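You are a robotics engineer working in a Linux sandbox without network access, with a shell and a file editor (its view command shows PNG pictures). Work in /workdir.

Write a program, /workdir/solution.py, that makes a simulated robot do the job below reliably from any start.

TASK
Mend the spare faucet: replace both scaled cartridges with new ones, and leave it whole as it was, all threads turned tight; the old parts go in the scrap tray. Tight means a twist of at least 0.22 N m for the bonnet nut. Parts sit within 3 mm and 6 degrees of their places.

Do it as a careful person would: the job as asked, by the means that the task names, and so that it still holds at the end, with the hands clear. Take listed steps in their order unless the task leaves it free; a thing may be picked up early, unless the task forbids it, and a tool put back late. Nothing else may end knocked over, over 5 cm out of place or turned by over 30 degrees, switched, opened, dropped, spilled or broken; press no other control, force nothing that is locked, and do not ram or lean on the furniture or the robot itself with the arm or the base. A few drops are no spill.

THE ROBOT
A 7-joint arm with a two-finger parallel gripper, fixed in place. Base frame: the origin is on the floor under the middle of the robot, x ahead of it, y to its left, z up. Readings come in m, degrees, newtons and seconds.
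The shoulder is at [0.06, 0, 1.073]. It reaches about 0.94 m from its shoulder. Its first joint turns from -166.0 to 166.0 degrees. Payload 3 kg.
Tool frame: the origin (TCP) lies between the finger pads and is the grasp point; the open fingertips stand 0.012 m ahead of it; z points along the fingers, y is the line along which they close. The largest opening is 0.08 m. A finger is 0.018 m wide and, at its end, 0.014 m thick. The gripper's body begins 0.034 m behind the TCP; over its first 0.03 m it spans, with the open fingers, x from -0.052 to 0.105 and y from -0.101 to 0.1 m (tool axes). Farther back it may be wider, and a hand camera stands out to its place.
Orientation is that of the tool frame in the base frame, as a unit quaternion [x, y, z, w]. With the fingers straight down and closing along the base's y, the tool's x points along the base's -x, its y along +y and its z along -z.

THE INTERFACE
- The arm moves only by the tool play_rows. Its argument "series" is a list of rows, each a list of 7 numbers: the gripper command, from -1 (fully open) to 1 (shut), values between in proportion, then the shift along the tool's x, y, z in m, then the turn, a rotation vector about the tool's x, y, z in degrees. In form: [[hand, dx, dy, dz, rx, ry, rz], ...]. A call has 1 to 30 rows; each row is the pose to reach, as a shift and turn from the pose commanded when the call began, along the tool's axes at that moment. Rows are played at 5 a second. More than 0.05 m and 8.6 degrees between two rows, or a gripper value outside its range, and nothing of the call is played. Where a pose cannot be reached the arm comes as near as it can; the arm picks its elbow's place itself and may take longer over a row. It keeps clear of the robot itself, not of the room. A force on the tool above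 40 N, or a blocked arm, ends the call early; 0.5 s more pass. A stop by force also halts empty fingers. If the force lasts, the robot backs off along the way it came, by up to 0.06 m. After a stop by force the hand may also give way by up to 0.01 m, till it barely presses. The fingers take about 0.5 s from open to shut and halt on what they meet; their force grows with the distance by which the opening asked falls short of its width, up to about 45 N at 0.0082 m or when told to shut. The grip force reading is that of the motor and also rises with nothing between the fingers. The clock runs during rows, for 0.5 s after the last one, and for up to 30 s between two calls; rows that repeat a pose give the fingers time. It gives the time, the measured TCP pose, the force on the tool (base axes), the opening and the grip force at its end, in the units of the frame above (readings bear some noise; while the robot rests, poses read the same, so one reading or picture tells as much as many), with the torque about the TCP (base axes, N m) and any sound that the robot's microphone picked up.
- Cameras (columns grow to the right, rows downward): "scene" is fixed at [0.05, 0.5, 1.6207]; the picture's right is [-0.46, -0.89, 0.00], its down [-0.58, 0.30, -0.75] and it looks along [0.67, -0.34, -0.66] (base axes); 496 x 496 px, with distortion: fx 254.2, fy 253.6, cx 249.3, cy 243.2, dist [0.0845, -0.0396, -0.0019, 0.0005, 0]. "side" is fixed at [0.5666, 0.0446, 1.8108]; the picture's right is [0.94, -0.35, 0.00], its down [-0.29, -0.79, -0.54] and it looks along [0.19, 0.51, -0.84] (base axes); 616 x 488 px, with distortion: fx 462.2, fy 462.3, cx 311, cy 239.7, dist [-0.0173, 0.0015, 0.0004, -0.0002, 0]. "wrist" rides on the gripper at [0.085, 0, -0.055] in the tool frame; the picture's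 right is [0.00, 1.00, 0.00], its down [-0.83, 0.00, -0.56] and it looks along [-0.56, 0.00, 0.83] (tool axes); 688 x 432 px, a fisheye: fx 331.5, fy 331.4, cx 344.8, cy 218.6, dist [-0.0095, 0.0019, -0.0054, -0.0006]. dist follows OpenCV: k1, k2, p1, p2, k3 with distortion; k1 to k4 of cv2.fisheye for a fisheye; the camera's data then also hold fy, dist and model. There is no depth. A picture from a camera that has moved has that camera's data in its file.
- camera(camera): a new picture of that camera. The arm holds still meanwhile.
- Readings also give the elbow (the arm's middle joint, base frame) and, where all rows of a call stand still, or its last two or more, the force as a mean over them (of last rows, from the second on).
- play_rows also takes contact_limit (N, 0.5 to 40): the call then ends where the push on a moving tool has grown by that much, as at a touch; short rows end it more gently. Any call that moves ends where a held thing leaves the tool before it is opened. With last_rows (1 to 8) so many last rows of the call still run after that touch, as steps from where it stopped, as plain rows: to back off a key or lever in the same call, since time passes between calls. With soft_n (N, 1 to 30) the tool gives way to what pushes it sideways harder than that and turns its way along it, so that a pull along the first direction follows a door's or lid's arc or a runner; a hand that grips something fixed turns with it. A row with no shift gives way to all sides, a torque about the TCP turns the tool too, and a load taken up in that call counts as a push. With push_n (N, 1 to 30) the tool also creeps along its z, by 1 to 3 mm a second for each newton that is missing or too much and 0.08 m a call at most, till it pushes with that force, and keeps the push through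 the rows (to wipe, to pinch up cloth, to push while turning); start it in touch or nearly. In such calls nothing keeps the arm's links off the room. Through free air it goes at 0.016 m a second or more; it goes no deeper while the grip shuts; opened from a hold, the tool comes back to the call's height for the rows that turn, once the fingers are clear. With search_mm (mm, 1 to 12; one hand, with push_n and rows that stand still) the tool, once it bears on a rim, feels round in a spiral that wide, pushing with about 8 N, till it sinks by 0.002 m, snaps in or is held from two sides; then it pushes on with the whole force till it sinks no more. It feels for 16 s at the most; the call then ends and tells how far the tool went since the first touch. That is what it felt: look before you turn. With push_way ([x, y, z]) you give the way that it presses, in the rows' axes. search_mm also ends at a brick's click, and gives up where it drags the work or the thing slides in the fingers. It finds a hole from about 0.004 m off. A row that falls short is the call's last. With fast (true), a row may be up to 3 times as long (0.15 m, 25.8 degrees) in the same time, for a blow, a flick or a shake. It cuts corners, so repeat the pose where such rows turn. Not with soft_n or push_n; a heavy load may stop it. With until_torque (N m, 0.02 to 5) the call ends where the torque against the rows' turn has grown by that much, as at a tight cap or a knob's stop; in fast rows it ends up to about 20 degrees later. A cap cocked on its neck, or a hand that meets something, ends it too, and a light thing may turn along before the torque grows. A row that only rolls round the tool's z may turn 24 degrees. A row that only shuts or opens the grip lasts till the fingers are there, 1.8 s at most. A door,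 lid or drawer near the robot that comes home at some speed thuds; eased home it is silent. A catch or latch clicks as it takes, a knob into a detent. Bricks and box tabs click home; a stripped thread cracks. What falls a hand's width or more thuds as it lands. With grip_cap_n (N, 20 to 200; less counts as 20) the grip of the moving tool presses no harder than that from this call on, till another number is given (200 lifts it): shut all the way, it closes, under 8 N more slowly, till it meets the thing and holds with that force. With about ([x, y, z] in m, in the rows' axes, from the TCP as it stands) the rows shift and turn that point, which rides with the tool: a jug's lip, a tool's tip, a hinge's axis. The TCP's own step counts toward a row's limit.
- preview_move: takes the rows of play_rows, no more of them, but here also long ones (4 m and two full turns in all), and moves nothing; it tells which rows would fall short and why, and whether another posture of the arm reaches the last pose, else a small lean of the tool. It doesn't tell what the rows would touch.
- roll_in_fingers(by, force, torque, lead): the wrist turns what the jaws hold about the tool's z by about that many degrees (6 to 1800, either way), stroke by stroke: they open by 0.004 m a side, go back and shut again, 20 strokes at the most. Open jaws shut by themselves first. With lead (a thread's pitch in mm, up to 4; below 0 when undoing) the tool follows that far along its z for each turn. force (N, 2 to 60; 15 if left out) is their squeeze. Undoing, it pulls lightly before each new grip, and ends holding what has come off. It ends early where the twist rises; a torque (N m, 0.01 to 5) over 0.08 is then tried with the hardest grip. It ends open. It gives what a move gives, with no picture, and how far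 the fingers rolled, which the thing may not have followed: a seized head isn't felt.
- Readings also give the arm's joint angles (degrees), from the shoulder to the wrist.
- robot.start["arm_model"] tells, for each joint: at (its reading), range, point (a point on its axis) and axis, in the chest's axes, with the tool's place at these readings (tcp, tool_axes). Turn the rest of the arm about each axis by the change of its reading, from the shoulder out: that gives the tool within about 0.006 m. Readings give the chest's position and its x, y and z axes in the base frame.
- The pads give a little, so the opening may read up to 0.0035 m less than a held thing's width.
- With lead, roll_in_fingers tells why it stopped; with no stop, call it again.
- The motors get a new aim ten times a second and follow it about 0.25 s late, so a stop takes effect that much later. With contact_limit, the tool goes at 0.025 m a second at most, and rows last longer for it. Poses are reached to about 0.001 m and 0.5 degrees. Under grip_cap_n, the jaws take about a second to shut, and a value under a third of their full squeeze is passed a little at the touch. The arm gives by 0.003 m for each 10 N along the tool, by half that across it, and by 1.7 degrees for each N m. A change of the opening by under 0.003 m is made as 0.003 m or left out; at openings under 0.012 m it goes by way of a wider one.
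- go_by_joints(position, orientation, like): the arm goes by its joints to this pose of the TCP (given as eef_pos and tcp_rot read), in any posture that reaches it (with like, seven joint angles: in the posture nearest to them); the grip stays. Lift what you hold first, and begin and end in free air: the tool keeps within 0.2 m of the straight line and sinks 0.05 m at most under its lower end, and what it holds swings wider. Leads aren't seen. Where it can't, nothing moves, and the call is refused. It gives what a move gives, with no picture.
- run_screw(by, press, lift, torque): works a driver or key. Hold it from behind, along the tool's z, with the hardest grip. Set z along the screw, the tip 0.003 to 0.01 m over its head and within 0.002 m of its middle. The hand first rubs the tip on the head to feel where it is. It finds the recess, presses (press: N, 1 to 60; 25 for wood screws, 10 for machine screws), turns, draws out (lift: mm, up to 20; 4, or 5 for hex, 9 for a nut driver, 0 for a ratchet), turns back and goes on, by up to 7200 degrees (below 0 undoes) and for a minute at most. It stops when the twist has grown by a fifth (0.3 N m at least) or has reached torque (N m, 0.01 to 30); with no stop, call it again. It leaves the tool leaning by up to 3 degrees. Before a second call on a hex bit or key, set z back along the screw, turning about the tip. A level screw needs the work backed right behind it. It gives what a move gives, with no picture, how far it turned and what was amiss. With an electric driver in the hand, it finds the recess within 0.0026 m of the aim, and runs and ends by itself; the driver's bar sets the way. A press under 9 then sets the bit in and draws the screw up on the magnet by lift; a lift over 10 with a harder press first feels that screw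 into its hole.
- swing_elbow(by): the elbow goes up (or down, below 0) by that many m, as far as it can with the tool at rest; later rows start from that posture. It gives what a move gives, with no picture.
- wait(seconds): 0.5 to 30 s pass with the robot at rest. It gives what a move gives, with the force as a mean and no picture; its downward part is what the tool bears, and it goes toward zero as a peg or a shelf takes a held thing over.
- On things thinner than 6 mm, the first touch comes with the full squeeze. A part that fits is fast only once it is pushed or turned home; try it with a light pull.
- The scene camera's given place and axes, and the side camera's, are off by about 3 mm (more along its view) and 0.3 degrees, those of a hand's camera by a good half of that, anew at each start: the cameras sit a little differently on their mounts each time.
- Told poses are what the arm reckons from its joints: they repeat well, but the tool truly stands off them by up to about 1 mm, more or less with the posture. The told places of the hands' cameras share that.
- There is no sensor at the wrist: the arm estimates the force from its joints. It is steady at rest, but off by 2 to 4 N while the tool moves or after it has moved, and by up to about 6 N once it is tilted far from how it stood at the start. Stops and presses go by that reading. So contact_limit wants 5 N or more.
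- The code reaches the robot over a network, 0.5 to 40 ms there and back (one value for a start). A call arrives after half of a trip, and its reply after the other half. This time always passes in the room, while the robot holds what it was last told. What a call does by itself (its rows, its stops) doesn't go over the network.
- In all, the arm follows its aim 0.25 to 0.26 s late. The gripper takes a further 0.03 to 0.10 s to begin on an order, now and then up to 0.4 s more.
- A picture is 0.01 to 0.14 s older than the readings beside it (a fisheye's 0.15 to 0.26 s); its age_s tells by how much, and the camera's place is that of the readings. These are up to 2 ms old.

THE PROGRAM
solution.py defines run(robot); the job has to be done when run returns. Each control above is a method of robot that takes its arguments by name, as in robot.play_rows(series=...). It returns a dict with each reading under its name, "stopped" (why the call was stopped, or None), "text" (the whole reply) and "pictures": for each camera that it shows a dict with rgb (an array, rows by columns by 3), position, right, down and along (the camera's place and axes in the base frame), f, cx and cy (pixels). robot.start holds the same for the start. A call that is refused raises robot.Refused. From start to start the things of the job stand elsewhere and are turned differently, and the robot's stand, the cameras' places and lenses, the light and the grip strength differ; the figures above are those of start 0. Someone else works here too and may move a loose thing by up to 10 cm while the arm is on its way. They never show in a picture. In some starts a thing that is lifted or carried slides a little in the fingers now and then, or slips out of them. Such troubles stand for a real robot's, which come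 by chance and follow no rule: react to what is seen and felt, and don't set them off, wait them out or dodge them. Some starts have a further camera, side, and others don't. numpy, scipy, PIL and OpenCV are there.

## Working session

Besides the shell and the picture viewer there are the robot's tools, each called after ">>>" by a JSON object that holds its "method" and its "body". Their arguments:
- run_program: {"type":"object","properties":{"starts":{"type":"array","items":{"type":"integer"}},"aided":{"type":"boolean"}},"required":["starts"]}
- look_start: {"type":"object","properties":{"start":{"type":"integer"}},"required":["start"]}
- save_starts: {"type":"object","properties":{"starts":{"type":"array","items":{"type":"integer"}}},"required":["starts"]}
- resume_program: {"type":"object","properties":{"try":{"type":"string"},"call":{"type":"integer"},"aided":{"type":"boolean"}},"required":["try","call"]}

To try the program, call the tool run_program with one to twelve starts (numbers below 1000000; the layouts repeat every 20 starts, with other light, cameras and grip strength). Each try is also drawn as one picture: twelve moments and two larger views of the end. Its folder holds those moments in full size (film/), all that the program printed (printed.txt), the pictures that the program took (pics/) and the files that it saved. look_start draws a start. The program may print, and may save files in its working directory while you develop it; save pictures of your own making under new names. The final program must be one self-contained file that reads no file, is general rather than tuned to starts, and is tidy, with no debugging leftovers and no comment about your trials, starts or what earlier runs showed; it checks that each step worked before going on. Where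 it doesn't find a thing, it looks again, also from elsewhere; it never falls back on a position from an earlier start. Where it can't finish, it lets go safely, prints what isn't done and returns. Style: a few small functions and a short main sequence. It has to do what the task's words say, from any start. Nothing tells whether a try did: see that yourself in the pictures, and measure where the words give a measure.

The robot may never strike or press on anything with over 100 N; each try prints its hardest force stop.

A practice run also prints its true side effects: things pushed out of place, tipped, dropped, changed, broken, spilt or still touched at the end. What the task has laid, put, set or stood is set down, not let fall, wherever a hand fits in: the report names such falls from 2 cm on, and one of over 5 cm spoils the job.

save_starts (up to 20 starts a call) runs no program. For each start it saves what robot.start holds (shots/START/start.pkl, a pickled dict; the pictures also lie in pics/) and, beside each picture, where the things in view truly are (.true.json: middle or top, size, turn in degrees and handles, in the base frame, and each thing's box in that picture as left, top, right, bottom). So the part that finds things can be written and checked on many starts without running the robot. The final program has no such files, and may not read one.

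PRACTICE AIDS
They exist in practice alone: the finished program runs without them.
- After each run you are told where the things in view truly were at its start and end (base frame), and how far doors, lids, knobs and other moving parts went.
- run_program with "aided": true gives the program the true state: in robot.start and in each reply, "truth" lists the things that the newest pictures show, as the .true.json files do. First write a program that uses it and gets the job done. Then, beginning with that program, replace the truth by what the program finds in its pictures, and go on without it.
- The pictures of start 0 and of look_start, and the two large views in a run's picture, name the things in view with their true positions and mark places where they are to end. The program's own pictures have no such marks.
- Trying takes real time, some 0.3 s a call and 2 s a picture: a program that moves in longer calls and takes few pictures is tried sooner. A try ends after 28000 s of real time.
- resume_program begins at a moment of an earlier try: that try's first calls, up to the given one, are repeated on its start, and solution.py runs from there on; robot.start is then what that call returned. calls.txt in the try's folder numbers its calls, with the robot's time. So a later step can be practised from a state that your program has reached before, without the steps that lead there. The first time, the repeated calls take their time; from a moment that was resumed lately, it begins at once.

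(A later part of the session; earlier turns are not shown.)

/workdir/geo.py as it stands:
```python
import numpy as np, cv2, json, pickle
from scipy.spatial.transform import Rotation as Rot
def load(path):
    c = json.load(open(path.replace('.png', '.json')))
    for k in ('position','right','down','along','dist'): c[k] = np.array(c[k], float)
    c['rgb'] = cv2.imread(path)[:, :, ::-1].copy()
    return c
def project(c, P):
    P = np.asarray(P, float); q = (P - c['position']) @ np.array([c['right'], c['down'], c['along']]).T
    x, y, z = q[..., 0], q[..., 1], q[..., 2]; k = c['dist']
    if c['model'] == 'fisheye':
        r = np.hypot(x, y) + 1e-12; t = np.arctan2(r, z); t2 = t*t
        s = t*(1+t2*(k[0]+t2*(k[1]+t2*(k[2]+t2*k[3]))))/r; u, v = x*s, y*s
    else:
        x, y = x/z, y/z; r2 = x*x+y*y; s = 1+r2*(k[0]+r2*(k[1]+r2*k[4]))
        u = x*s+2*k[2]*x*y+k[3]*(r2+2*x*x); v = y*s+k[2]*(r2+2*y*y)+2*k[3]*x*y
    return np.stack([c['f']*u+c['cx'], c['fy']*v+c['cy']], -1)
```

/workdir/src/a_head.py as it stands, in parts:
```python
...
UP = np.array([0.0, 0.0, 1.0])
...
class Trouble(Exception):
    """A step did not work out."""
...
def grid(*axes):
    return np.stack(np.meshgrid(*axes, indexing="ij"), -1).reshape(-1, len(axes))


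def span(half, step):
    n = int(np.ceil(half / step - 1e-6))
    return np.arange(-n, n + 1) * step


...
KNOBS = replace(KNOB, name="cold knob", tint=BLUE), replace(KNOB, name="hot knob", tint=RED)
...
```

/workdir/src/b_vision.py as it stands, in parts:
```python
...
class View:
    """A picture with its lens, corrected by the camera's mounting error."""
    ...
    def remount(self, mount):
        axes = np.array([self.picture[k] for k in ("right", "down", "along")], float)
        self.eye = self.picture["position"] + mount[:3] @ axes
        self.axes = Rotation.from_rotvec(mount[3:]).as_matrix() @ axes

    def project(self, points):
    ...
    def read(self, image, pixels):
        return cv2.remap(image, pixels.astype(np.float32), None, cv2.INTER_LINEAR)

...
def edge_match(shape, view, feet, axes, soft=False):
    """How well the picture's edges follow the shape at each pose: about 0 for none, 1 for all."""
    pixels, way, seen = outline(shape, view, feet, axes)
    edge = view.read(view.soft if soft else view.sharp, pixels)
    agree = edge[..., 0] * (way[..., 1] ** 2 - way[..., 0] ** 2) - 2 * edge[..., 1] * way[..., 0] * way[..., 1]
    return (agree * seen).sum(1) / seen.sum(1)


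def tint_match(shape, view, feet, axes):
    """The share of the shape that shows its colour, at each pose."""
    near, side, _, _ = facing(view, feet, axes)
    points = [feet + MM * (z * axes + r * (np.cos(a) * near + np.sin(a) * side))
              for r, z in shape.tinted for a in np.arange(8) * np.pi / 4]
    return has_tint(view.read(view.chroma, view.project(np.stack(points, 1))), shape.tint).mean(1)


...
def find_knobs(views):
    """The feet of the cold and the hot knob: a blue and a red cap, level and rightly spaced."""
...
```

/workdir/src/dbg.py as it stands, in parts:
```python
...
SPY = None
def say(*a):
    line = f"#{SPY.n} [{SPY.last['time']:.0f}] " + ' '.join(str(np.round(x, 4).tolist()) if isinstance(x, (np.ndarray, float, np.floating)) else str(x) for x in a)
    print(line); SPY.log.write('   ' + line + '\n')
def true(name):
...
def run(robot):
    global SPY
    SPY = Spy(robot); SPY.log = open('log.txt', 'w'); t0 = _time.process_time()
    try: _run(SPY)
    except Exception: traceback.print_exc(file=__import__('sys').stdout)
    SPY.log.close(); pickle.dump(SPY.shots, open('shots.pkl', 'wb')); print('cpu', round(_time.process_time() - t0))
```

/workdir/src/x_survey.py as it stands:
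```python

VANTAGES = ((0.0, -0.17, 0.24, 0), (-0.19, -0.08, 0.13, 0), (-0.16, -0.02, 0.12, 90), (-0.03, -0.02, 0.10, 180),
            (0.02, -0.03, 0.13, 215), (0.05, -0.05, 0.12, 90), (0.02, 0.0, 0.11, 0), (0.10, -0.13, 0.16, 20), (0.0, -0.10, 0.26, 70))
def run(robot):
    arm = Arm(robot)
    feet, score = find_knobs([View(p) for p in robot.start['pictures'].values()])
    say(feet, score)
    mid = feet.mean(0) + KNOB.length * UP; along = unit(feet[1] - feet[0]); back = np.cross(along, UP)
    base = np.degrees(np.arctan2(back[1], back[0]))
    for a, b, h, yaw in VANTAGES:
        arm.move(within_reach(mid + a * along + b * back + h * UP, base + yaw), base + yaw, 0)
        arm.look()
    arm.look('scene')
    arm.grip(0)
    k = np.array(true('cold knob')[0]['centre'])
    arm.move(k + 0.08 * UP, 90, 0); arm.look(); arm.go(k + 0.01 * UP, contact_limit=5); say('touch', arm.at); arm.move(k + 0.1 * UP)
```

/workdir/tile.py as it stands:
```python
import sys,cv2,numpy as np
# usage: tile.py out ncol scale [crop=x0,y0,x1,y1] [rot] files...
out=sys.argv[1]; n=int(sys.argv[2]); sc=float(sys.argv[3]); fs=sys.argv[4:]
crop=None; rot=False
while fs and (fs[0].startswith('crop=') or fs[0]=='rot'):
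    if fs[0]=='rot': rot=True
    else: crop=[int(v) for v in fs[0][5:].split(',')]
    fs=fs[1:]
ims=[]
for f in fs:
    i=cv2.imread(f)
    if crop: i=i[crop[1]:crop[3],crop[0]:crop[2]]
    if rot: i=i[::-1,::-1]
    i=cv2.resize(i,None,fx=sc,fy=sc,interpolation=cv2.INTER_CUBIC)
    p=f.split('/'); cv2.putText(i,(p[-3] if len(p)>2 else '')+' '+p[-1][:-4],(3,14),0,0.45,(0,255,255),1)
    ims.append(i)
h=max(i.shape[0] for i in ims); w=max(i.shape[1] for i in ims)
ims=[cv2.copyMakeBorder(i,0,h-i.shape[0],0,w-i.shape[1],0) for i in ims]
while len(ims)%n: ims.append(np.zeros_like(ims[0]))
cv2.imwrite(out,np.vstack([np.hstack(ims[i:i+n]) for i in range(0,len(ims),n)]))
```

>>> {"method": "run_program", "body": {"starts": [0,2,7,8,10,11,12,13], "aided": true}}

```text
start 0: the program ran to its end; ended at 5 s after 2 calls; force stops 0; side effects: none; picture: runs/019_start0/film.png
truly, at the start (base frame, m): spare faucet middle [0.606, 0.457, 0.919], turned -86.0 degrees; brass cartridge middle [0.648, 0.632, 0.9], turned -70.0 degrees; trim sleeve middle [0.629, 0.534, 0.928], turned -86.0 degrees; brass cartridge middle [0.701, 0.651, 0.9], turned -70.0 degrees; trim sleeve middle [0.641, 0.385, 0.928], turned -86.0 degrees; hot knob middle [0.629, 0.534, 0.968], turned -86.0 degrees; cold knob middle [0.641, 0.385, 0.968], turned -86.0 degrees; scrap tray top [0.636, 0.237, 0.864], turned -103.0 degrees; scrap tray middle [0.636, 0.237, 0.872], turned -103.0 degrees; salt crock middle [0.818, 0.235, 0.898], turned -90.0 degrees
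truly, at the end (base frame, m): spare faucet middle [0.606, 0.457, 0.919], turned -86.0 degrees; brass cartridge middle [0.648, 0.632, 0.9], turned -70.0 degrees; trim sleeve middle [0.629, 0.534, 0.928], turned -86.0 degrees; brass cartridge middle [0.701, 0.651, 0.9], turned -70.0 degrees; trim sleeve middle [0.641, 0.385, 0.928], turned -86.0 degrees; hot knob middle [0.629, 0.534, 0.968], turned -86.0 degrees; cold knob middle [0.641, 0.385, 0.968], turned -86.0 degrees; scrap tray top [0.636, 0.237, 0.864], turned -103.0 degrees; scrap tray middle [0.636, 0.237, 0.872], turned -103.0 degrees
#0 [0] [[0.6409, 0.3835, 0.9479], [0.6291, 0.533, 0.9479]] 2.109
Traceback (most recent call last):
  File "solution.py", line 350, in run
    try: _run(SPY)
         ~~~~^^^^^
  File "solution.py", line 314, in run
    arm.look()
    ~~~~~~~~^^
  File "solution.py", line 301, in look
    picture = self.robot.camera(camera=camera)["pictures"][camera]
              ~~~~~~~~~~~~~~~~~^^^^^^^^^^^^^^^
  File "solution.py", line 328, in camera
    s.shots.append(dict(camera=camera, tag=s.tag, call=s.n, truth=s.truth, at=r['eef_pos'], rot=r['tcp_rot'], width=r['grip_width'], time=r['time']))
                                                                              ~^^^^^^^^^^^
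KeyError: 'eef_pos'
cpu 2

start 2: the program ran to its end; ended at 4 s after 2 calls; force stops 0; side effects: none; picture: runs/019_start2/film.png
truly, at the start (base frame, m): spare faucet middle [0.459, 0.497, 0.919], turned -95.0 degrees; brass cartridge middle [0.58, 0.725, 0.894], turned 117.0 degrees; trim sleeve middle [0.495, 0.569, 0.928], turned -95.0 degrees; brass cartridge middle [0.351, 0.663, 0.894], turned 19.0 degrees; trim sleeve middle [0.481, 0.42, 0.928], turned -95.0 degrees; hot knob middle [0.495, 0.569, 0.968], turned -95.0 degrees; cold knob middle [0.481, 0.42, 0.968], turned -95.0 degrees; scrap tray top [0.478, 0.272, 0.864], turned -92.0 degrees; scrap tray middle [0.478, 0.272, 0.872], turned -92.0 degrees; salt crock middle [0.668, 0.285, 0.898], turned -90.0 degrees
truly, at the end (base frame, m): spare faucet middle [0.459, 0.497, 0.919], turned -95.0 degrees; brass cartridge middle [0.58, 0.725, 0.894], turned 117.0 degrees; trim sleeve middle [0.495, 0.569, 0.928], turned -95.0 degrees; brass cartridge middle [0.351, 0.663, 0.894], turned 19.0 degrees; trim sleeve middle [0.481, 0.42, 0.928], turned -95.0 degrees; hot knob middle [0.495, 0.569, 0.968], turned -95.0 degrees; cold knob middle [0.481, 0.42, 0.968], turned -95.0 degrees; scrap tray top [0.478, 0.272, 0.864], turned -92.0 degrees; cartridge holder middle [0.505, 0.695, 0.871], turned -90.0 degrees
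#0 [0] [[0.4793, 0.4182, 0.9463], [0.4936, 0.5676, 0.9463]] 2.4117
Traceback (most recent call last):
  File "solution.py", line 350, in run
    try: _run(SPY)
         ~~~~^^^^^
  File "solution.py", line 314, in run
    arm.look()
    ~~~~~~~~^^
  File "solution.py", line 301, in look
    picture = self.robot.camera(camera=camera)["pictures"][camera]
              ~~~~~~~~~~~~~~~~~^^^^^^^^^^^^^^^
  File "solution.py", line 328, in camera
    s.shots.append(dict(camera=camera, tag=s.tag, call=s.n, truth=s.truth, at=r['eef_pos'], rot=r['tcp_rot'], width=r['grip_width'], time=r['time']))
                                                                              ~^^^^^^^^^^^
KeyError: 'eef_pos'
cpu 1

start 7: the program ran to its end; ended at 7 s after 2 calls; force stops 0; side effects: none; picture: runs/019_start7/film.png
truly, at the start (base frame, m): spare faucet middle [0.557, 0.305, 0.919], turned -96.0 degrees; brass cartridge middle [0.502, 0.469, 0.894], turned 90.0 degrees; trim sleeve middle [0.594, 0.377, 0.928], turned -96.0 degrees; brass cartridge middle [0.705, 0.179, 0.894], turned -73.0 degrees; trim sleeve middle [0.579, 0.228, 0.928], turned -96.0 degrees; hot knob middle [0.594, 0.377, 0.968], turned -96.0 degrees; cold knob middle [0.579, 0.228, 0.968], turned -96.0 degrees; scrap tray top [0.626, 0.087, 0.864], turned -86.0 degrees; scrap tray middle [0.626, 0.087, 0.872], turned -86.0 degrees
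truly, at the end (base frame, m): spare faucet middle [0.557, 0.305, 0.919], turned -96.0 degrees; brass cartridge middle [0.502, 0.469, 0.894], turned 90.0 degrees; trim sleeve middle [0.594, 0.377, 0.928], turned -96.0 degrees; brass cartridge middle [0.705, 0.179, 0.894], turned -73.0 degrees; trim sleeve middle [0.579, 0.228, 0.928], turned -96.0 degrees; hot knob middle [0.594, 0.377, 0.968], turned -96.0 degrees; cold knob middle [0.579, 0.228, 0.968], turned -96.0 degrees; scrap tray top [0.626, 0.087, 0.864], turned -86.0 degrees
#0 [0] [[0.5693, 0.2231, 0.9552], [0.5844, 0.3723, 0.9552]] 1.9728
Traceback (most recent call last):
  File "solution.py", line 350, in run
    try: _run(SPY)
         ~~~~^^^^^
  File "solution.py", line 314, in run
    arm.look()
    ~~~~~~~~^^
  File "solution.py", line 301, in look
    picture = self.robot.camera(camera=camera)["pictures"][camera]
              ~~~~~~~~~~~~~~~~~^^^^^^^^^^^^^^^
  File "solution.py", line 328, in camera
    s.shots.append(dict(camera=camera, tag=s.tag, call=s.n, truth=s.truth, at=r['eef_pos'], rot=r['tcp_rot'], width=r['grip_width'], time=r['time']))
                                                                              ~^^^^^^^^^^^
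KeyError: 'eef_pos'
cpu 3

start 8: the program ran to its end; ended at 4 s after 2 calls; force stops 0; side effects: none; picture: runs/019_start8/film.png
truly, at the start (base frame, m): spare faucet middle [0.498, 0.506, 0.919], turned -107.0 degrees; brass cartridge middle [0.469, 0.694, 0.894], turned 10.0 degrees; trim sleeve middle [0.549, 0.569, 0.928], turned -107.0 degrees; brass cartridge middle [0.421, 0.735, 0.894], turned -73.0 degrees; trim sleeve middle [0.504, 0.426, 0.928], turned -107.0 degrees; hot knob middle [0.549, 0.569, 0.968], turned -107.0 degrees; cold knob middle [0.504, 0.426, 0.968], turned -107.0 degrees; scrap tray top [0.529, 0.274, 0.864], turned -93.0 degrees; scrap tray middle [0.529, 0.274, 0.872], turned -93.0 degrees; cartridge holder middle [0.555, 0.695, 0.871], turned -90.0 degrees
truly, at the end (base frame, m): spare faucet middle [0.498, 0.506, 0.919], turned -107.0 degrees; brass cartridge middle [0.469, 0.694, 0.894], turned 10.0 degrees; trim sleeve middle [0.549, 0.569, 0.928], turned -107.0 degrees; brass cartridge middle [0.421, 0.735, 0.894], turned -73.0 degrees; trim sleeve middle [0.504, 0.426, 0.928], turned -107.0 degrees; hot knob middle [0.549, 0.569, 0.968], turned -107.0 degrees; cold knob middle [0.504, 0.426, 0.968], turned -107.0 degrees; scrap tray top [0.529, 0.274, 0.864], turned -93.0 degrees; cartridge holder middle [0.555, 0.695, 0.871], turned -90.0 degrees
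#0 [0] [[0.505, 0.4241, 0.9456], [0.5488, 0.5675, 0.9456]] 2.459
Traceback (most recent call last):
  File "solution.py", line 350, in run
    try: _run(SPY)
         ~~~~^^^^^
  File "solution.py", line 314, in run
    arm.look()
    ~~~~~~~~^^
  File "solution.py", line 301, in look
    picture = self.robot.camera(camera=camera)["pictures"][camera]
              ~~~~~~~~~~~~~~~~~^^^^^^^^^^^^^^^
  File "solution.py", line 328, in camera
    s.shots.append(dict(camera=camera, tag=s.tag, call=s.n, truth=s.truth, at=r['eef_pos'], rot=r['tcp_rot'], width=r['grip_width'], time=r['time']))
                                                                              ~^^^^^^^^^^^
KeyError: 'eef_pos'
cpu 3

start 10: the program ran to its end; ended at 6 s after 2 calls; force stops 0; side effects: none; picture: runs/019_start10/film.png
truly, at the start (base frame, m): spare faucet middle [0.563, 0.466, 0.919], turned -93.0 degrees; brass cartridge middle [0.705, 0.362, 0.894], turned -147.0 degrees; trim sleeve middle [0.597, 0.539, 0.928], turned -93.0 degrees; brass cartridge middle [0.683, 0.527, 0.894], turned -95.0 degrees; trim sleeve middle [0.589, 0.389, 0.928], turned -93.0 degrees; hot knob middle [0.598, 0.539, 0.968], turned -93.0 degrees; cold knob middle [0.589, 0.389, 0.968], turned -93.0 degrees; scrap tray top [0.651, 0.235, 0.864], turned -97.0 degrees
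truly, at the end (base frame, m): spare faucet middle [0.563, 0.466, 0.919], turned -93.0 degrees; brass cartridge middle [0.705, 0.362, 0.894], turned -147.0 degrees; trim sleeve middle [0.597, 0.539, 0.928], turned -93.0 degrees; brass cartridge middle [0.683, 0.527, 0.894], turned -95.0 degrees; trim sleeve middle [0.589, 0.389, 0.928], turned -93.0 degrees; hot knob middle [0.598, 0.539, 0.968], turned -93.0 degrees; cold knob middle [0.589, 0.389, 0.968], turned -93.0 degrees; scrap tray top [0.651, 0.235, 0.864], turned -97.0 degrees
#0 [0] [[0.5931, 0.3841, 0.9478], [0.6022, 0.5338, 0.9478]] 2.2425
Traceback (most recent call last):
  File "solution.py", line 350, in run
    try: _run(SPY)
         ~~~~^^^^^
  File "solution.py", line 314, in run
    arm.look()
    ~~~~~~~~^^
  File "solution.py", line 301, in look
    picture = self.robot.camera(camera=camera)["pictures"][camera]
              ~~~~~~~~~~~~~~~~~^^^^^^^^^^^^^^^
  File "solution.py", line 328, in camera
    s.shots.append(dict(camera=camera, tag=s.tag, call=s.n, truth=s.truth, at=r['eef_pos'], rot=r['tcp_rot'], width=r['grip_width'], time=r['time']))
                                                                              ~^^^^^^^^^^^
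KeyError: 'eef_pos'
cpu 3

start 11: the program ran to its end; ended at 5 s after 2 calls; force stops 0; side effects: none; picture: runs/019_start11/film.png
truly, at the start (base frame, m): spare faucet middle [0.593, 0.445, 0.919], turned -94.0 degrees; brass cartridge middle [0.53, 0.648, 0.894], turned -114.0 degrees; trim sleeve middle [0.628, 0.518, 0.928], turned -94.0 degrees; brass cartridge middle [0.694, 0.66, 0.9], turned -111.0 degrees; trim sleeve middle [0.618, 0.368, 0.928], turned -94.0 degrees; hot knob middle [0.628, 0.518, 0.968], turned -94.0 degrees; cold knob middle [0.618, 0.368, 0.968], turned -94.0 degrees; scrap tray top [0.574, 0.223, 0.864], turned -89.0 degrees; scrap tray middle [0.574, 0.223, 0.872], turned -89.0 degrees
truly, at the end (base frame, m): spare faucet middle [0.593, 0.445, 0.919], turned -94.0 degrees; brass cartridge middle [0.53, 0.648, 0.894], turned -114.0 degrees; trim sleeve middle [0.628, 0.518, 0.928], turned -94.0 degrees; brass cartridge middle [0.694, 0.66, 0.9], turned -111.0 degrees; trim sleeve middle [0.618, 0.368, 0.928], turned -94.0 degrees; hot knob middle [0.628, 0.518, 0.968], turned -94.0 degrees; cold knob middle [0.618, 0.368, 0.968], turned -94.0 degrees; scrap tray top [0.574, 0.223, 0.864], turned -89.0 degrees; scrap tray middle [0.574, 0.223, 0.872], turned -89.0 degrees
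#0 [0] [[0.6188, 0.367, 0.9497], [0.6294, 0.5166, 0.9497]] 2.3393
Traceback (most recent call last):
  File "solution.py", line 350, in run
    try: _run(SPY)
         ~~~~^^^^^
  File "solution.py", line 314, in run
    arm.look()
    ~~~~~~~~^^
  File "solution.py", line 301, in look
    picture = self.robot.camera(camera=camera)["pictures"][camera]
              ~~~~~~~~~~~~~~~~~^^^^^^^^^^^^^^^
  File "solution.py", line 328, in camera
    s.shots.append(dict(camera=camera, tag=s.tag, call=s.n, truth=s.truth, at=r['eef_pos'], rot=r['tcp_rot'], width=r['grip_width'], time=r['time']))
                                                                              ~^^^^^^^^^^^
KeyError: 'eef_pos'
cpu 3

start 12: the program ran to its end; ended at 5 s after 2 calls; force stops 0; side effects: none; picture: runs/019_start12/film.png
truly, at the start (base frame, m): spare faucet middle [0.433, 0.504, 0.919], turned -84.0 degrees; brass cartridge middle [0.498, 0.692, 0.9], turned -96.0 degrees; trim sleeve middle [0.454, 0.582, 0.928], turned -84.0 degrees; brass cartridge middle [0.57, 0.381, 0.894], turned -172.0 degrees; trim sleeve middle [0.471, 0.433, 0.928], turned -84.0 degrees; hot knob middle [0.454, 0.582, 0.968], turned -84.0 degrees; cold knob middle [0.471, 0.433, 0.968], turned -84.0 degrees; scrap tray top [0.436, 0.29, 0.864], turned -98.0 degrees; scrap tray middle [0.436, 0.29, 0.872], turned -98.0 degrees; cartridge holder middle [0.526, 0.689, 0.871], turned -96.0 degrees
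truly, at the end (base frame, m): spare faucet middle [0.433, 0.504, 0.919], turned -84.0 degrees; brass cartridge middle [0.498, 0.692, 0.9], turned -96.0 degrees; trim sleeve middle [0.454, 0.582, 0.928], turned -84.0 degrees; brass cartridge middle [0.57, 0.381, 0.894], turned -172.0 degrees; trim sleeve middle [0.471, 0.433, 0.928], turned -84.0 degrees; hot knob middle [0.454, 0.582, 0.968], turned -84.0 degrees; cold knob middle [0.471, 0.433, 0.968], turned -84.0 degrees; scrap tray top [0.436, 0.29, 0.864], turned -98.0 degrees; scrap tray middle [0.436, 0.29, 0.872], turned -98.0 degrees
#0 [0] [[0.4714, 0.4317, 0.9466], [0.4549, 0.5808, 0.9466]] 1.173
Traceback (most recent call last):
  File "solution.py", line 350, in run
    try: _run(SPY)
         ~~~~^^^^^
  File "solution.py", line 314, in run
    arm.look()
    ~~~~~~~~^^
  File "solution.py", line 301, in look
    picture = self.robot.camera(camera=camera)["pictures"][camera]
              ~~~~~~~~~~~~~~~~~^^^^^^^^^^^^^^^
  File "solution.py", line 328, in camera
    s.shots.append(dict(camera=camera, tag=s.tag, call=s.n, truth=s.truth, at=r['eef_pos'], rot=r['tcp_rot'], width=r['grip_width'], time=r['time']))
                                                                              ~^^^^^^^^^^^
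KeyError: 'eef_pos'
cpu 3

start 13: the program ran to its end; ended at 5 s after 2 calls; force stops 0; side effects: none; picture: runs/019_start13/film.png
truly, at the start (base frame, m): spare faucet middle [0.596, 0.454, 0.919], turned -77.0 degrees; brass cartridge middle [0.631, 0.695, 0.9], turned -98.0 degrees; trim sleeve middle [0.608, 0.534, 0.928], turned -77.0 degrees; brass cartridge middle [0.572, 0.649, 0.894], turned 2.0 degrees; trim sleeve middle [0.643, 0.388, 0.928], turned -77.0 degrees; hot knob middle [0.608, 0.534, 0.968], turned -77.0 degrees; cold knob middle [0.643, 0.388, 0.968], turned -77.0 degrees; scrap tray top [0.596, 0.243, 0.864], turned -91.0 degrees; scrap tray middle [0.596, 0.243, 0.872], turned -91.0 degrees
truly, at the end (base frame, m): spare faucet middle [0.596, 0.454, 0.919], turned -77.0 degrees; brass cartridge middle [0.631, 0.695, 0.9], turned -98.0 degrees; trim sleeve middle [0.608, 0.534, 0.928], turned -77.0 degrees; brass cartridge middle [0.572, 0.649, 0.894], turned 2.0 degrees; trim sleeve middle [0.643, 0.388, 0.928], turned -77.0 degrees; hot knob middle [0.608, 0.534, 0.968], turned -77.0 degrees; cold knob middle [0.643, 0.388, 0.968], turned -77.0 degrees; scrap tray top [0.596, 0.243, 0.864], turned -91.0 degrees; scrap tray middle [0.596, 0.243, 0.872], turned -91.0 degrees
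#0 [0] [[0.6494, 0.3824, 0.9448], [0.6148, 0.5283, 0.9448]] 1.9525
Traceback (most recent call last):
  File "solution.py", line 350, in run
    try: _run(SPY)
         ~~~~^^^^^
  File "solution.py", line 314, in run
    arm.look()
    ~~~~~~~~^^
  File "solution.py", line 301, in look
    picture = self.robot.camera(camera=camera)["pictures"][camera]
              ~~~~~~~~~~~~~~~~~^^^^^^^^^^^^^^^
  File "solution.py", line 328, in camera
    s.shots.append(dict(camera=camera, tag=s.tag, call=s.n, truth=s.truth, at=r['eef_pos'], rot=r['tcp_rot'], width=r['grip_width'], time=r['time']))
                                                                              ~^^^^^^^^^^^
KeyError: 'eef_pos'
cpu 2
```

```bash
cd /workdir; python3 - <<'E'
s=open('src/dbg.py').read()
s=s.replace("at=r['eef_pos'], rot=r['tcp_rot'], width=r['grip_width'], time=r['time']","at=s.last['eef_pos'], rot=s.last['tcp_rot'], width=s.last['grip_width'], time=s.last['time']")
s=s.replace("    print(line); SPY.log","    SPY.log")
s=s.replace("except Exception: traceback.print_exc(file=__import__('sys').stdout)","except Exception: print(traceback.format_exc()[-420:]); SPY.log.write(traceback.format_exc())")
open('src/dbg.py','w').write(s)
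E
rm -rf runs/019*; cat src/a_head.py src/b_vision.py src/c_arm.py src/x_survey.py src/dbg.py > solution.py
```

```text
(no output)
```

>>> {"method": "run_program", "body": {"starts": [11], "aided": true}}

```text
start 11: the program ran to its end; ended at 35 s after 24 calls; force stops 0; side effects: none; picture: runs/020_start11/film.png
truly, at the start (base frame, m): spare faucet middle [0.593, 0.445, 0.919], turned -94.0 degrees; brass cartridge middle [0.53, 0.648, 0.894], turned -114.0 degrees; trim sleeve middle [0.628, 0.518, 0.928], turned -94.0 degrees; brass cartridge middle [0.694, 0.66, 0.9], turned -111.0 degrees; trim sleeve middle [0.618, 0.368, 0.928], turned -94.0 degrees; hot knob middle [0.628, 0.518, 0.968], turned -94.0 degrees; cold knob middle [0.618, 0.368, 0.968], turned -94.0 degrees; scrap tray top [0.574, 0.223, 0.864], turned -89.0 degrees; scrap tray middle [0.574, 0.223, 0.872], turned -89.0 degrees
truly, at the end (base frame, m): spare faucet middle [0.593, 0.445, 0.919], turned -94.0 degrees; brass cartridge middle [0.53, 0.648, 0.894], turned -114.0 degrees; trim sleeve middle [0.628, 0.518, 0.928], turned -94.0 degrees; brass cartridge middle [0.694, 0.66, 0.9], turned -111.0 degrees; trim sleeve middle [0.618, 0.368, 0.928], turned -94.0 degrees; hot knob middle [0.628, 0.518, 0.968], turned -94.0 degrees; cold knob middle [0.618, 0.368, 0.968], turned -94.0 degrees; scrap tray top [0.574, 0.223, 0.864], turned -89.0 degrees; scrap tray middle [0.574, 0.223, 0.872], turned -89.0 degrees; glass blending bowl middle [0.812, 0.372, 0.885], turned -90.0 degrees; salt crock middle [0.818, 0.235, 0.898], turned -90.0 degrees; vitamin tablet middle [0.776, 0.574, 0.867], turned -90.0 degrees; tablet press middle [0.85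, 0.48, 0.886], turned -90.0 degrees; calcium tablet middle [0.804, 0.574, 0.867], turned -90.0 degrees; vitamin tablet middle [0.776, 0.602, 0.867], turned -90.0 degrees; tablet press lever middle [0.943, 0.48, 1.017], turned to 95.0 degrees (shut 0.0, open 95.0)
truly, parts that move: tablet press lever turns from 0 (shut) to 95 (open) degrees: 95 at the start, 95 to 95 on the way, 95 at the end; top right bench drawer slides from 0 (shut) to 359 (open) mm: 0 at the start, 0 to 0 on the way, 0 at the end; saturday morning lid turns from 0 (shut) to 110 (open) degrees: -0 at the start, -0 to -0 on the way, -0 at the end
cpu 3
```

```bash
cd /workdir; d=$(ls -d runs/*_start11 | tail -1); ls $d $d/pics | head -40; cat $d/log.txt; python3 tile.py v/a.png 3 0.9 $(ls $d/pics/*wrist.png | tail -10 | head -9)
```

```text
runs/020_start11:
calls.txt
film
film.png
log.txt
pics
printed.txt
shots.pkl
solution.py

runs/020_start11/pics:
000_scene.json
000_scene.png
000_side.json
000_side.png
000_wrist.json
000_wrist.png
003_wrist.json
003_wrist.png
005_wrist.json
005_wrist.png
008_wrist.json
008_wrist.png
010_wrist.json
010_wrist.png
013_wrist.json
013_wrist.png
015_wrist.json
015_wrist.png
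018_wrist.json
018_wrist.png
020_wrist.json
020_wrist.png
022_wrist.json
022_wrist.png
023_scene.json
023_scene.png
026_wrist.json
026_wrist.png
   #0 [0] [[0.6188, 0.367, 0.9497], [0.6294, 0.5166, 0.9497]] 2.3393
1 [5.1]  n=9  p=[0.4541, 0.4542, 1.2211] yaw=-3.8 lean=-0.1 F=[1.9, -1.2, -0.1] Mz=-0.01 w=0.0799 gf=0.1 q4=86.5 q7=54.4 
3 [7.5]  n=9  p=[0.5302, 0.2574, 1.1109] yaw=-4.2 lean=0.2 F=[2.3, -1.1, 1.0] Mz=0.1 w=0.0799 gf=0.0 q4=116.8 q7=32.2 
5 [10.8]  n=14  p=[0.5932, 0.2837, 1.1016] yaw=85.9 lean=0.2 F=[1.7, -1.2, 1.0] Mz=0.08 w=0.0799 gf=0.0 q4=103.0 q7=-57.0 
7 [14.2]  n=14  p=[0.6016, 0.4137, 1.0815] yaw=176.2 lean=0.2 F=[0.7, -0.2, 0.0] Mz=0.01 w=0.0799 gf=0.0 q4=84.6 q7=-134.5 
9 [15.9]  n=6  p=[0.5958, 0.4644, 1.1118] yaw=-149.3 lean=-0.4 F=[1.0, -0.1, -0.5] Mz=-0.04 w=0.0799 gf=0.0 q4=69.9 q7=-164.0 
11 [20.0]  n=18  p=[0.5781, 0.4949, 1.1014] yaw=86.1 lean=-0.0 F=[2.4, 0.9, -0.7] Mz=0.18 w=0.0799 gf=0.1 q4=69.6 q7=-40.5 
13 [23.4]  n=14  p=[0.625, 0.4617, 1.0917] yaw=-4.2 lean=0.1 F=[1.0, -0.9, -0.7] Mz=0.01 w=0.0799 gf=0.1 q4=65.1 q7=41.8 
15 [25.3]  n=7  p=[0.5008, 0.5504, 1.1415] yaw=16.1 lean=0.0 F=[1.7, -0.9, 0.8] Mz=0.07 w=0.0799 gf=0.1 q4=66.7 q7=34.6 
17 [27.5]  n=8  p=[0.525, 0.4485, 1.2416] yaw=66.0 lean=-0.2 F=[1.2, -1.3, -0.1] Mz=0.11 w=0.0799 gf=0.1 q4=68.6 q7=-21.8 
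20 [28.6]  n=1  p=[0.525, 0.4487, 1.2413] yaw=65.9 lean=-0.2 F=[1.1, -0.6, -0.4] Mz=0.08 w=0.0 gf=22.3 q4=68.6 q7=-21.7 
21 [31.0]  n=9  p=[0.6187, 0.367, 1.0483] yaw=90.3 lean=0.0 F=[1.4, -0.2, -0.8] Mz=-0.03 w=0.0 gf=21.7 q4=91.7 q7=-56.5 
23 [33.9]  n=4 {'contact_limit': 5} p=[0.6182, 0.3675, 0.9975] yaw=90.2 lean=0.0 F=[0.5, 0.2, 2.0] Mz=0.14 w=0.0 gf=22.1 q4=95.6 q7=-56.9 stopped in row 3: TOUCH
   #23 [34] touch [0.6182, 0.3675, 0.9975]
24 [35.3]  n=4  p=[0.6181, 0.3687, 1.068] yaw=90.2 lean=0.2 F=[1.4, -0.3, 0.3] Mz=0.14 w=0.0 gf=22.3 q4=89.3 q7=-56.8 
```

View /workdir/v/a.png

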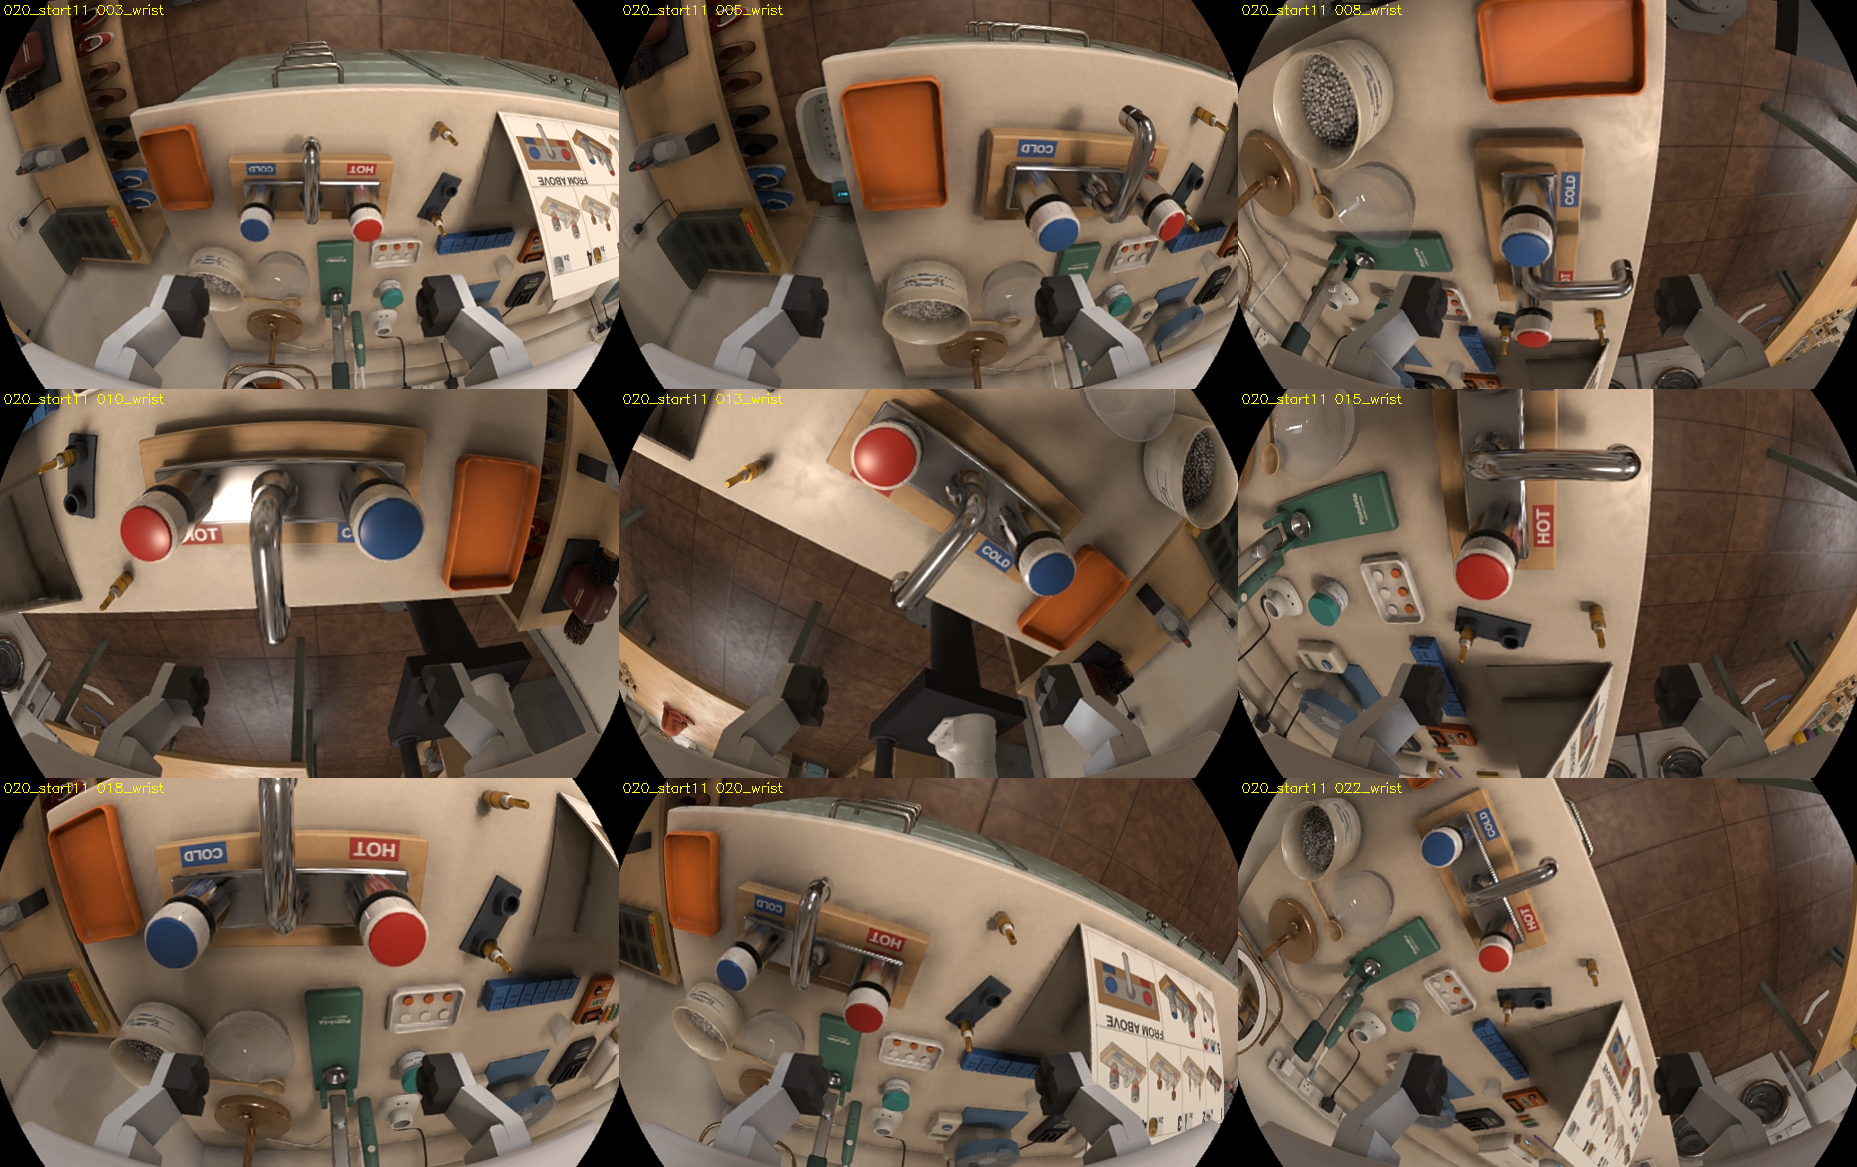

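>>> {"method": "run_program", "body": {"starts": [2,7,8,13], "aided": true}}

```text
start 2: the program ran to its end; ended at 34 s after 24 calls; force stops 0; side effects: none; picture: runs/021_start2/film.png
truly, at the start (base frame, m): spare faucet middle [0.459, 0.497, 0.919], turned -95.0 degrees; brass cartridge middle [0.58, 0.725, 0.894], turned 117.0 degrees; trim sleeve middle [0.495, 0.569, 0.928], turned -95.0 degrees; brass cartridge middle [0.351, 0.663, 0.894], turned 19.0 degrees; trim sleeve middle [0.481, 0.42, 0.928], turned -95.0 degrees; hot knob middle [0.495, 0.569, 0.968], turned -95.0 degrees; cold knob middle [0.481, 0.42, 0.968], turned -95.0 degrees; scrap tray top [0.478, 0.272, 0.864], turned -92.0 degrees; scrap tray middle [0.478, 0.272, 0.872], turned -92.0 degrees; salt crock middle [0.668, 0.285, 0.898], turned -90.0 degrees
truly, at the end (base frame, m): spare faucet middle [0.459, 0.497, 0.919], turned -95.0 degrees; brass cartridge middle [0.58, 0.725, 0.894], turned 117.0 degrees; trim sleeve middle [0.495, 0.569, 0.928], turned -95.0 degrees; brass cartridge middle [0.351, 0.663, 0.894], turned 19.0 degrees; trim sleeve middle [0.481, 0.42, 0.928], turned -95.0 degrees; hot knob middle [0.495, 0.569, 0.968], turned -95.0 degrees; cold knob middle [0.481, 0.42, 0.968], turned -95.0 degrees; scrap tray top [0.478, 0.272, 0.864], turned -92.0 degrees; scrap tray middle [0.478, 0.272, 0.872], turned -92.0 degrees; glass blending bowl middle [0.662, 0.422, 0.885], turned -90.0 degrees; salt crock middle [0.668, 0.285, 0.898], turned -90.0 degrees; tablet press middle [0.7, 0.53, 0.886], turned -90.0 degrees; vitamin tablet middle [0.626, 0.624, 0.867], turned -90.0 degrees; calcium tablet middle [0.654, 0.624, 0.867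], turned -90.0 degrees; tablet press lever middle [0.793, 0.53, 1.017], turned to 95.0 degrees (shut 0.0, open 95.0); vitamin tablet middle [0.626, 0.652, 0.867], turned -90.0 degrees
truly, parts that move: tablet press lever turns from 0 (shut) to 95 (open) degrees: 95 at the start, 95 to 95 on the way, 95 at the end; top right bench drawer slides from 0 (shut) to 359 (open) mm: 0 at the start, 0 to 0 on the way, 0 at the end; saturday morning lid turns from 0 (shut) to 110 (open) degrees: -0 at the start, -0 to -0 on the way, -0 at the end
cpu 2

start 7: the program ran to its end; ended at 36 s after 24 calls; force stops 0; side effects: none; picture: runs/021_start7/film.png
truly, at the start (base frame, m): spare faucet middle [0.557, 0.305, 0.919], turned -96.0 degrees; brass cartridge middle [0.502, 0.469, 0.894], turned 90.0 degrees; trim sleeve middle [0.594, 0.377, 0.928], turned -96.0 degrees; brass cartridge middle [0.705, 0.179, 0.894], turned -73.0 degrees; trim sleeve middle [0.579, 0.228, 0.928], turned -96.0 degrees; hot knob middle [0.594, 0.377, 0.968], turned -96.0 degrees; cold knob middle [0.579, 0.228, 0.968], turned -96.0 degrees; scrap tray top [0.626, 0.087, 0.864], turned -86.0 degrees; scrap tray middle [0.626, 0.087, 0.872], turned -86.0 degrees
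truly, at the end (base frame, m): spare faucet middle [0.557, 0.305, 0.919], turned -96.0 degrees; brass cartridge middle [0.502, 0.469, 0.894], turned 90.0 degrees; trim sleeve middle [0.594, 0.377, 0.928], turned -96.0 degrees; brass cartridge middle [0.705, 0.179, 0.894], turned -73.0 degrees; trim sleeve middle [0.579, 0.228, 0.928], turned -96.0 degrees; hot knob middle [0.594, 0.377, 0.968], turned -96.0 degrees; cold knob middle [0.579, 0.228, 0.968], turned -96.0 degrees; scrap tray top [0.626, 0.087, 0.864], turned -86.0 degrees; scrap tray middle [0.626, 0.087, 0.872], turned -86.0 degrees; glass blending bowl middle [0.812, 0.222, 0.885], turned -90.0 degrees; salt crock middle [0.818, 0.085, 0.898], turned -90.0 degrees; vitamin tablet middle [0.776, 0.424, 0.867], turned -90.0 degrees; cartridge holder middle [0.655, 0.495, 0.871], turned -90.0 degrees; tablet press middle [0.85, 0.33, 0.886], turned -90.0 degrees; calcium tablet middle [0.804, 0.424, 0.867], turned -90.0 degrees; vitamin tablet middle [0.776, 0.452, 0.867], turned -90.0 degrees
truly, parts that move: top right bench drawer slides from 0 (shut) to 359 (open) mm: 0 at the start, 0 to 0 on the way, 0 at the end; saturday morning lid turns from 0 (shut) to 110 (open) degrees: -0 at the start, -0 to -0 on the way, -0 at the end; friday morning lid turns from 0 (shut) to 110 (open) degrees: -0 at the start, -0 to -0 on the way, -0 at the end
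cpu 3

start 8: the program ran to its end; ended at 34 s after 24 calls; force stops 0; side effects: none; picture: runs/021_start8/film.png
truly, at the start (base frame, m): spare faucet middle [0.498, 0.506, 0.919], turned -107.0 degrees; brass cartridge middle [0.469, 0.694, 0.894], turned 10.0 degrees; trim sleeve middle [0.549, 0.569, 0.928], turned -107.0 degrees; brass cartridge middle [0.421, 0.735, 0.894], turned -73.0 degrees; trim sleeve middle [0.504, 0.426, 0.928], turned -107.0 degrees; hot knob middle [0.549, 0.569, 0.968], turned -107.0 degrees; cold knob middle [0.504, 0.426, 0.968], turned -107.0 degrees; scrap tray top [0.529, 0.274, 0.864], turned -93.0 degrees; scrap tray middle [0.529, 0.274, 0.872], turned -93.0 degrees; cartridge holder middle [0.555, 0.695, 0.871], turned -90.0 degrees
truly, at the end (base frame, m): spare faucet middle [0.498, 0.506, 0.919], turned -107.0 degrees; brass cartridge middle [0.469, 0.694, 0.894], turned 10.0 degrees; trim sleeve middle [0.549, 0.569, 0.928], turned -107.0 degrees; brass cartridge middle [0.421, 0.735, 0.894], turned -73.0 degrees; trim sleeve middle [0.504, 0.426, 0.928], turned -107.0 degrees; hot knob middle [0.549, 0.569, 0.968], turned -107.0 degrees; cold knob middle [0.504, 0.426, 0.968], turned -107.0 degrees; scrap tray top [0.529, 0.274, 0.864], turned -93.0 degrees; scrap tray middle [0.529, 0.274, 0.872], turned -93.0 degrees; glass blending bowl middle [0.712, 0.422, 0.885], turned -90.0 degrees; salt crock middle [0.718, 0.285, 0.898], turned -90.0 degrees; vitamin tablet middle [0.676, 0.624, 0.867], turned -90.0 degrees; tablet press middle [0.75, 0.53, 0.886], turned -90.0 degrees; cartridge holder middle [0.555, 0.695, 0.871], turned -90.0 degrees; calcium tablet middle [0.704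, 0.624, 0.867], turned -90.0 degrees; vitamin tablet middle [0.676, 0.652, 0.867], turned -90.0 degrees
truly, parts that move: top right bench drawer slides from 0 (shut) to 359 (open) mm: 0 at the start, 0 to 0 on the way, 0 at the end; tablet press lever turns from 0 (shut) to 95 (open) degrees: 95 at the start, 95 to 95 on the way, 95 at the end; saturday morning lid turns from 0 (shut) to 110 (open) degrees: -0 at the start, -0 to -0 on the way, -0 at the end; friday morning lid turns from 0 (shut) to 110 (open) degrees: -0 at the start, -0 to -0 on the way, -0 at the end
cpu 3

start 13: the program ran to its end; ended at 35 s after 24 calls; force stops 0; side effects: none; picture: runs/021_start13/film.png
truly, at the start (base frame, m): spare faucet middle [0.596, 0.454, 0.919], turned -77.0 degrees; brass cartridge middle [0.631, 0.695, 0.9], turned -98.0 degrees; trim sleeve middle [0.608, 0.534, 0.928], turned -77.0 degrees; brass cartridge middle [0.572, 0.649, 0.894], turned 2.0 degrees; trim sleeve middle [0.643, 0.388, 0.928], turned -77.0 degrees; hot knob middle [0.608, 0.534, 0.968], turned -77.0 degrees; cold knob middle [0.643, 0.388, 0.968], turned -77.0 degrees; scrap tray top [0.596, 0.243, 0.864], turned -91.0 degrees; scrap tray middle [0.596, 0.243, 0.872], turned -91.0 degrees
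truly, at the end (base frame, m): spare faucet middle [0.596, 0.454, 0.919], turned -77.0 degrees; brass cartridge middle [0.631, 0.695, 0.9], turned -98.0 degrees; trim sleeve middle [0.608, 0.534, 0.928], turned -77.0 degrees; brass cartridge middle [0.572, 0.649, 0.894], turned 2.0 degrees; trim sleeve middle [0.643, 0.388, 0.928], turned -77.0 degrees; hot knob middle [0.608, 0.534, 0.968], turned -77.0 degrees; cold knob middle [0.643, 0.388, 0.968], turned -77.0 degrees; scrap tray top [0.596, 0.243, 0.864], turned -91.0 degrees; scrap tray middle [0.596, 0.243, 0.872], turned -91.0 degrees; glass blending bowl middle [0.812, 0.372, 0.885], turned -90.0 degrees; salt crock middle [0.818, 0.235, 0.898], turned -90.0 degrees; vitamin tablet middle [0.776, 0.574, 0.867], turned -90.0 degrees; tablet press middle [0.85, 0.48, 0.886], turned -90.0 degrees; calcium tablet middle [0.804, 0.574, 0.867], turned -90.0 degrees; tablet press lever middle [0.943, 0.48, 1.017], turned to 95.0 degrees (shut 0.0, open 95.0); vitamin tablet middle [0.776, 0.602, 0.867], turned -90.0 degrees
truly, parts that move: tablet press lever turns from 0 (shut) to 95 (open) degrees: 95 at the start, 95 to 95 on the way, 95 at the end; top right bench drawer slides from 0 (shut) to 359 (open) mm: 0 at the start, 0 to 0 on the way, 0 at the end; saturday morning lid turns from 0 (shut) to 110 (open) degrees: -0 at the start, -0 to -0 on the way, -0 at the end
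cpu 2
```

```bash
cd /workdir; grep -h touch runs/021*/log.txt; cat > off.py <<'E'
import glob,pickle,json,time,sys,os
from geo import load
def src(*names): return ''.join(open(f'/workdir/src/{n}.py').read() for n in names)
def shots(d):
    S=pickle.load(open(d+'/shots.pkl','rb')); fs=[f for f in sorted(glob.glob(d+'/pics/*.png'),key=lambda f:int(os.path.basename(f).split('_')[0])) if not os.path.basename(f).startswith('000')]
    assert len(fs)==len(S),(len(fs),len(S))
    for s,f in zip(S,fs): s['file']=f
    return S
def tr(s,name): return [t for t in s['truth'] if name in t['name'] and 'centre' in t]
E
cat >> src/b_vision.py <<'E'


def climb(score, start, steps, rounds=40):
    """The nearby maximum of a score that takes many points at once."""
    moves = grid(*[[0, -1, 1]] * len(steps)) * steps
    best = np.array(start, float)
    for scale in (1, 0.5, 0.25, 0.125):
        for _ in range(rounds):
            scores = score(best + moves * scale)
            best = best + moves[scores.argmax()] * scale
            if scores.argmax() == 0:
                break
    return best, scores.max()


def standing(shape, view, foot, reach):
    """The foot of a shape that stands upright near a place, and how well it matches."""
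    def score(feet, soft=False):
        feet = np.c_[feet, np.full(len(feet), foot[2])]
        return edge_match(shape, view, feet, np.tile(UP, (len(feet), 1)), soft)
    places = foot[:2] + grid(span(reach, 0.001), span(reach, 0.001))
    place, match = climb(score, places[score(places).argmax()], [0.0005, 0.0005])
    return np.r_[place, foot[2]], match


def calibrate(views, feet, rise=None):
    """The wrist camera's mounting error and both knobs' feet, from how the knobs look in many views."""
    sights = []
    for view in views:
        for k, foot in enumerate(feet):
            seen, match = standing(KNOBS[k], view, foot, 0.012)
            if match > 0.3 and tint_match(KNOBS[k], view, seen[None], UP[None])[0] > 0.6:
                sights.append((view, k, view.project(seen + 0.031 * UP)))
    if len(sights) < 8:
        raise Trouble("the knobs do not show in enough pictures")

    def errors(x):
        for view in views:
            view.remount(x[:6])
        caps = np.c_[x[6:10].reshape(2, 2), [x[10] + 0.031] * 2]
        known = 0 if rise is None else (x[10] - rise) / 0.0001
        return np.r_[np.concatenate([view.project(caps[k]) - pixel for view, k, pixel in sights]) / 0.5,
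                     x[:3] / 0.003, x[3:6] / 0.003, known]
    x = least_squares(errors, np.r_[np.zeros(6), feet[:, :2].ravel(), feet[0, 2]], loss="soft_l1", x_scale=0.001).x
    print(len(sights), np.round(errors(x)[:-7].std()*.5,2), end=' ')
    return x[:6], np.c_[x[6:10].reshape(2, 2), [x[10]] * 2]
E
cat > t2.py <<'E'
from off import *
exec(src('a_head','b_vision','c_arm'))
np.set_printoptions(suppress=True,linewidth=200)
for d in sorted(glob.glob('runs/02[01]_*')):
    S=shots(d); V=[View(load(s['file'])) for s in S if s['camera']=='wrist']
    T=np.array([tr(S[0],n)[0]['centre'] for n in ('cold knob','hot knob')])-[0,0,.017]
    t0=time.time(); f,_=find_knobs(V[:1])
    m,f=calibrate(V,f); print(d,np.round(m*1e3,1),np.round((f-T)*1e3,1).ravel())
    m,f=calibrate(V,f,0.9512); print(d,np.round(m*1e3,1),np.round((f-T)*1e3,1).ravel(),round(np.linalg.norm(f[0]-f[1])*1e3,2),round(time.time()-t0,1))
E
python3 t2.py
```

```text
   #23 [33] touch [0.6426, 0.3879, 0.997]
   #23 [33] touch [0.4817, 0.4204, 0.9968]
   #23 [35] touch [0.5787, 0.2277, 0.996]
   #23 [33] touch [0.5039, 0.4268, 0.9968]
18 0.42 runs/020_start11 [-1.1 -1.8 -0.4  1.  -2.4  1.5] [ 0.4 -0.8 -3.   0.4 -0.7 -3. ]
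18 0.43 runs/020_start11 [-1.1 -0.4 -2.9  1.8 -2.5  1.5] [ 0.4 -0.8  0.2  0.3 -0.8  0.2] 150.34 4.0
18 0.62 runs/021_start13 [ 2.2 -0.8 -0.1 -2.2 -0.1  2.4] [-0.   0.  -3.7  0.5  0.4 -3.7]
18 0.64 runs/021_start13 [ 2.2  1.4 -3.3 -2.  -0.2  2.8] [0.  0.1 0.2 0.4 0.5 0.2] 150.37 3.6
18 0.46 runs/021_start2 [ 0.3  0.1 -0.9  1.4 -0.7  0.2] [-0.2 -0.  -5.9 -0.4  0.6 -5.9]
18 0.42 runs/021_start2 [ 0.3  3.4 -5.9  1.7 -0.7  0.4] [-0.2 -0.   0.2 -0.5  0.6  0.2] 150.26 2.9
18 0.41 runs/021_start7 [ 0.8  2.   1.4  2.6  1.6 -0.2] [-0.5 -0.3  0.8 -0.8 -0.5  0.8]
18 0.4 runs/021_start7 [ 0.8  1.4  2.   3.5  1.4 -0. ] [-0.6 -0.3  0.2 -0.8 -0.4  0.2] 149.62 4.0
18 0.57 runs/021_start8 [ 1.3 -0.4 -1.3  1.  -2.3 -1.3] [ 0.1 -0.4 -4.  -0.8  0.4 -4. ]
18 0.56 runs/021_start8 [ 1.2  1.9 -4.8  1.2 -2.4 -1.6] [ 0.1 -0.4  0.2 -0.9  0.4  0.2] 150.4 4.0
```

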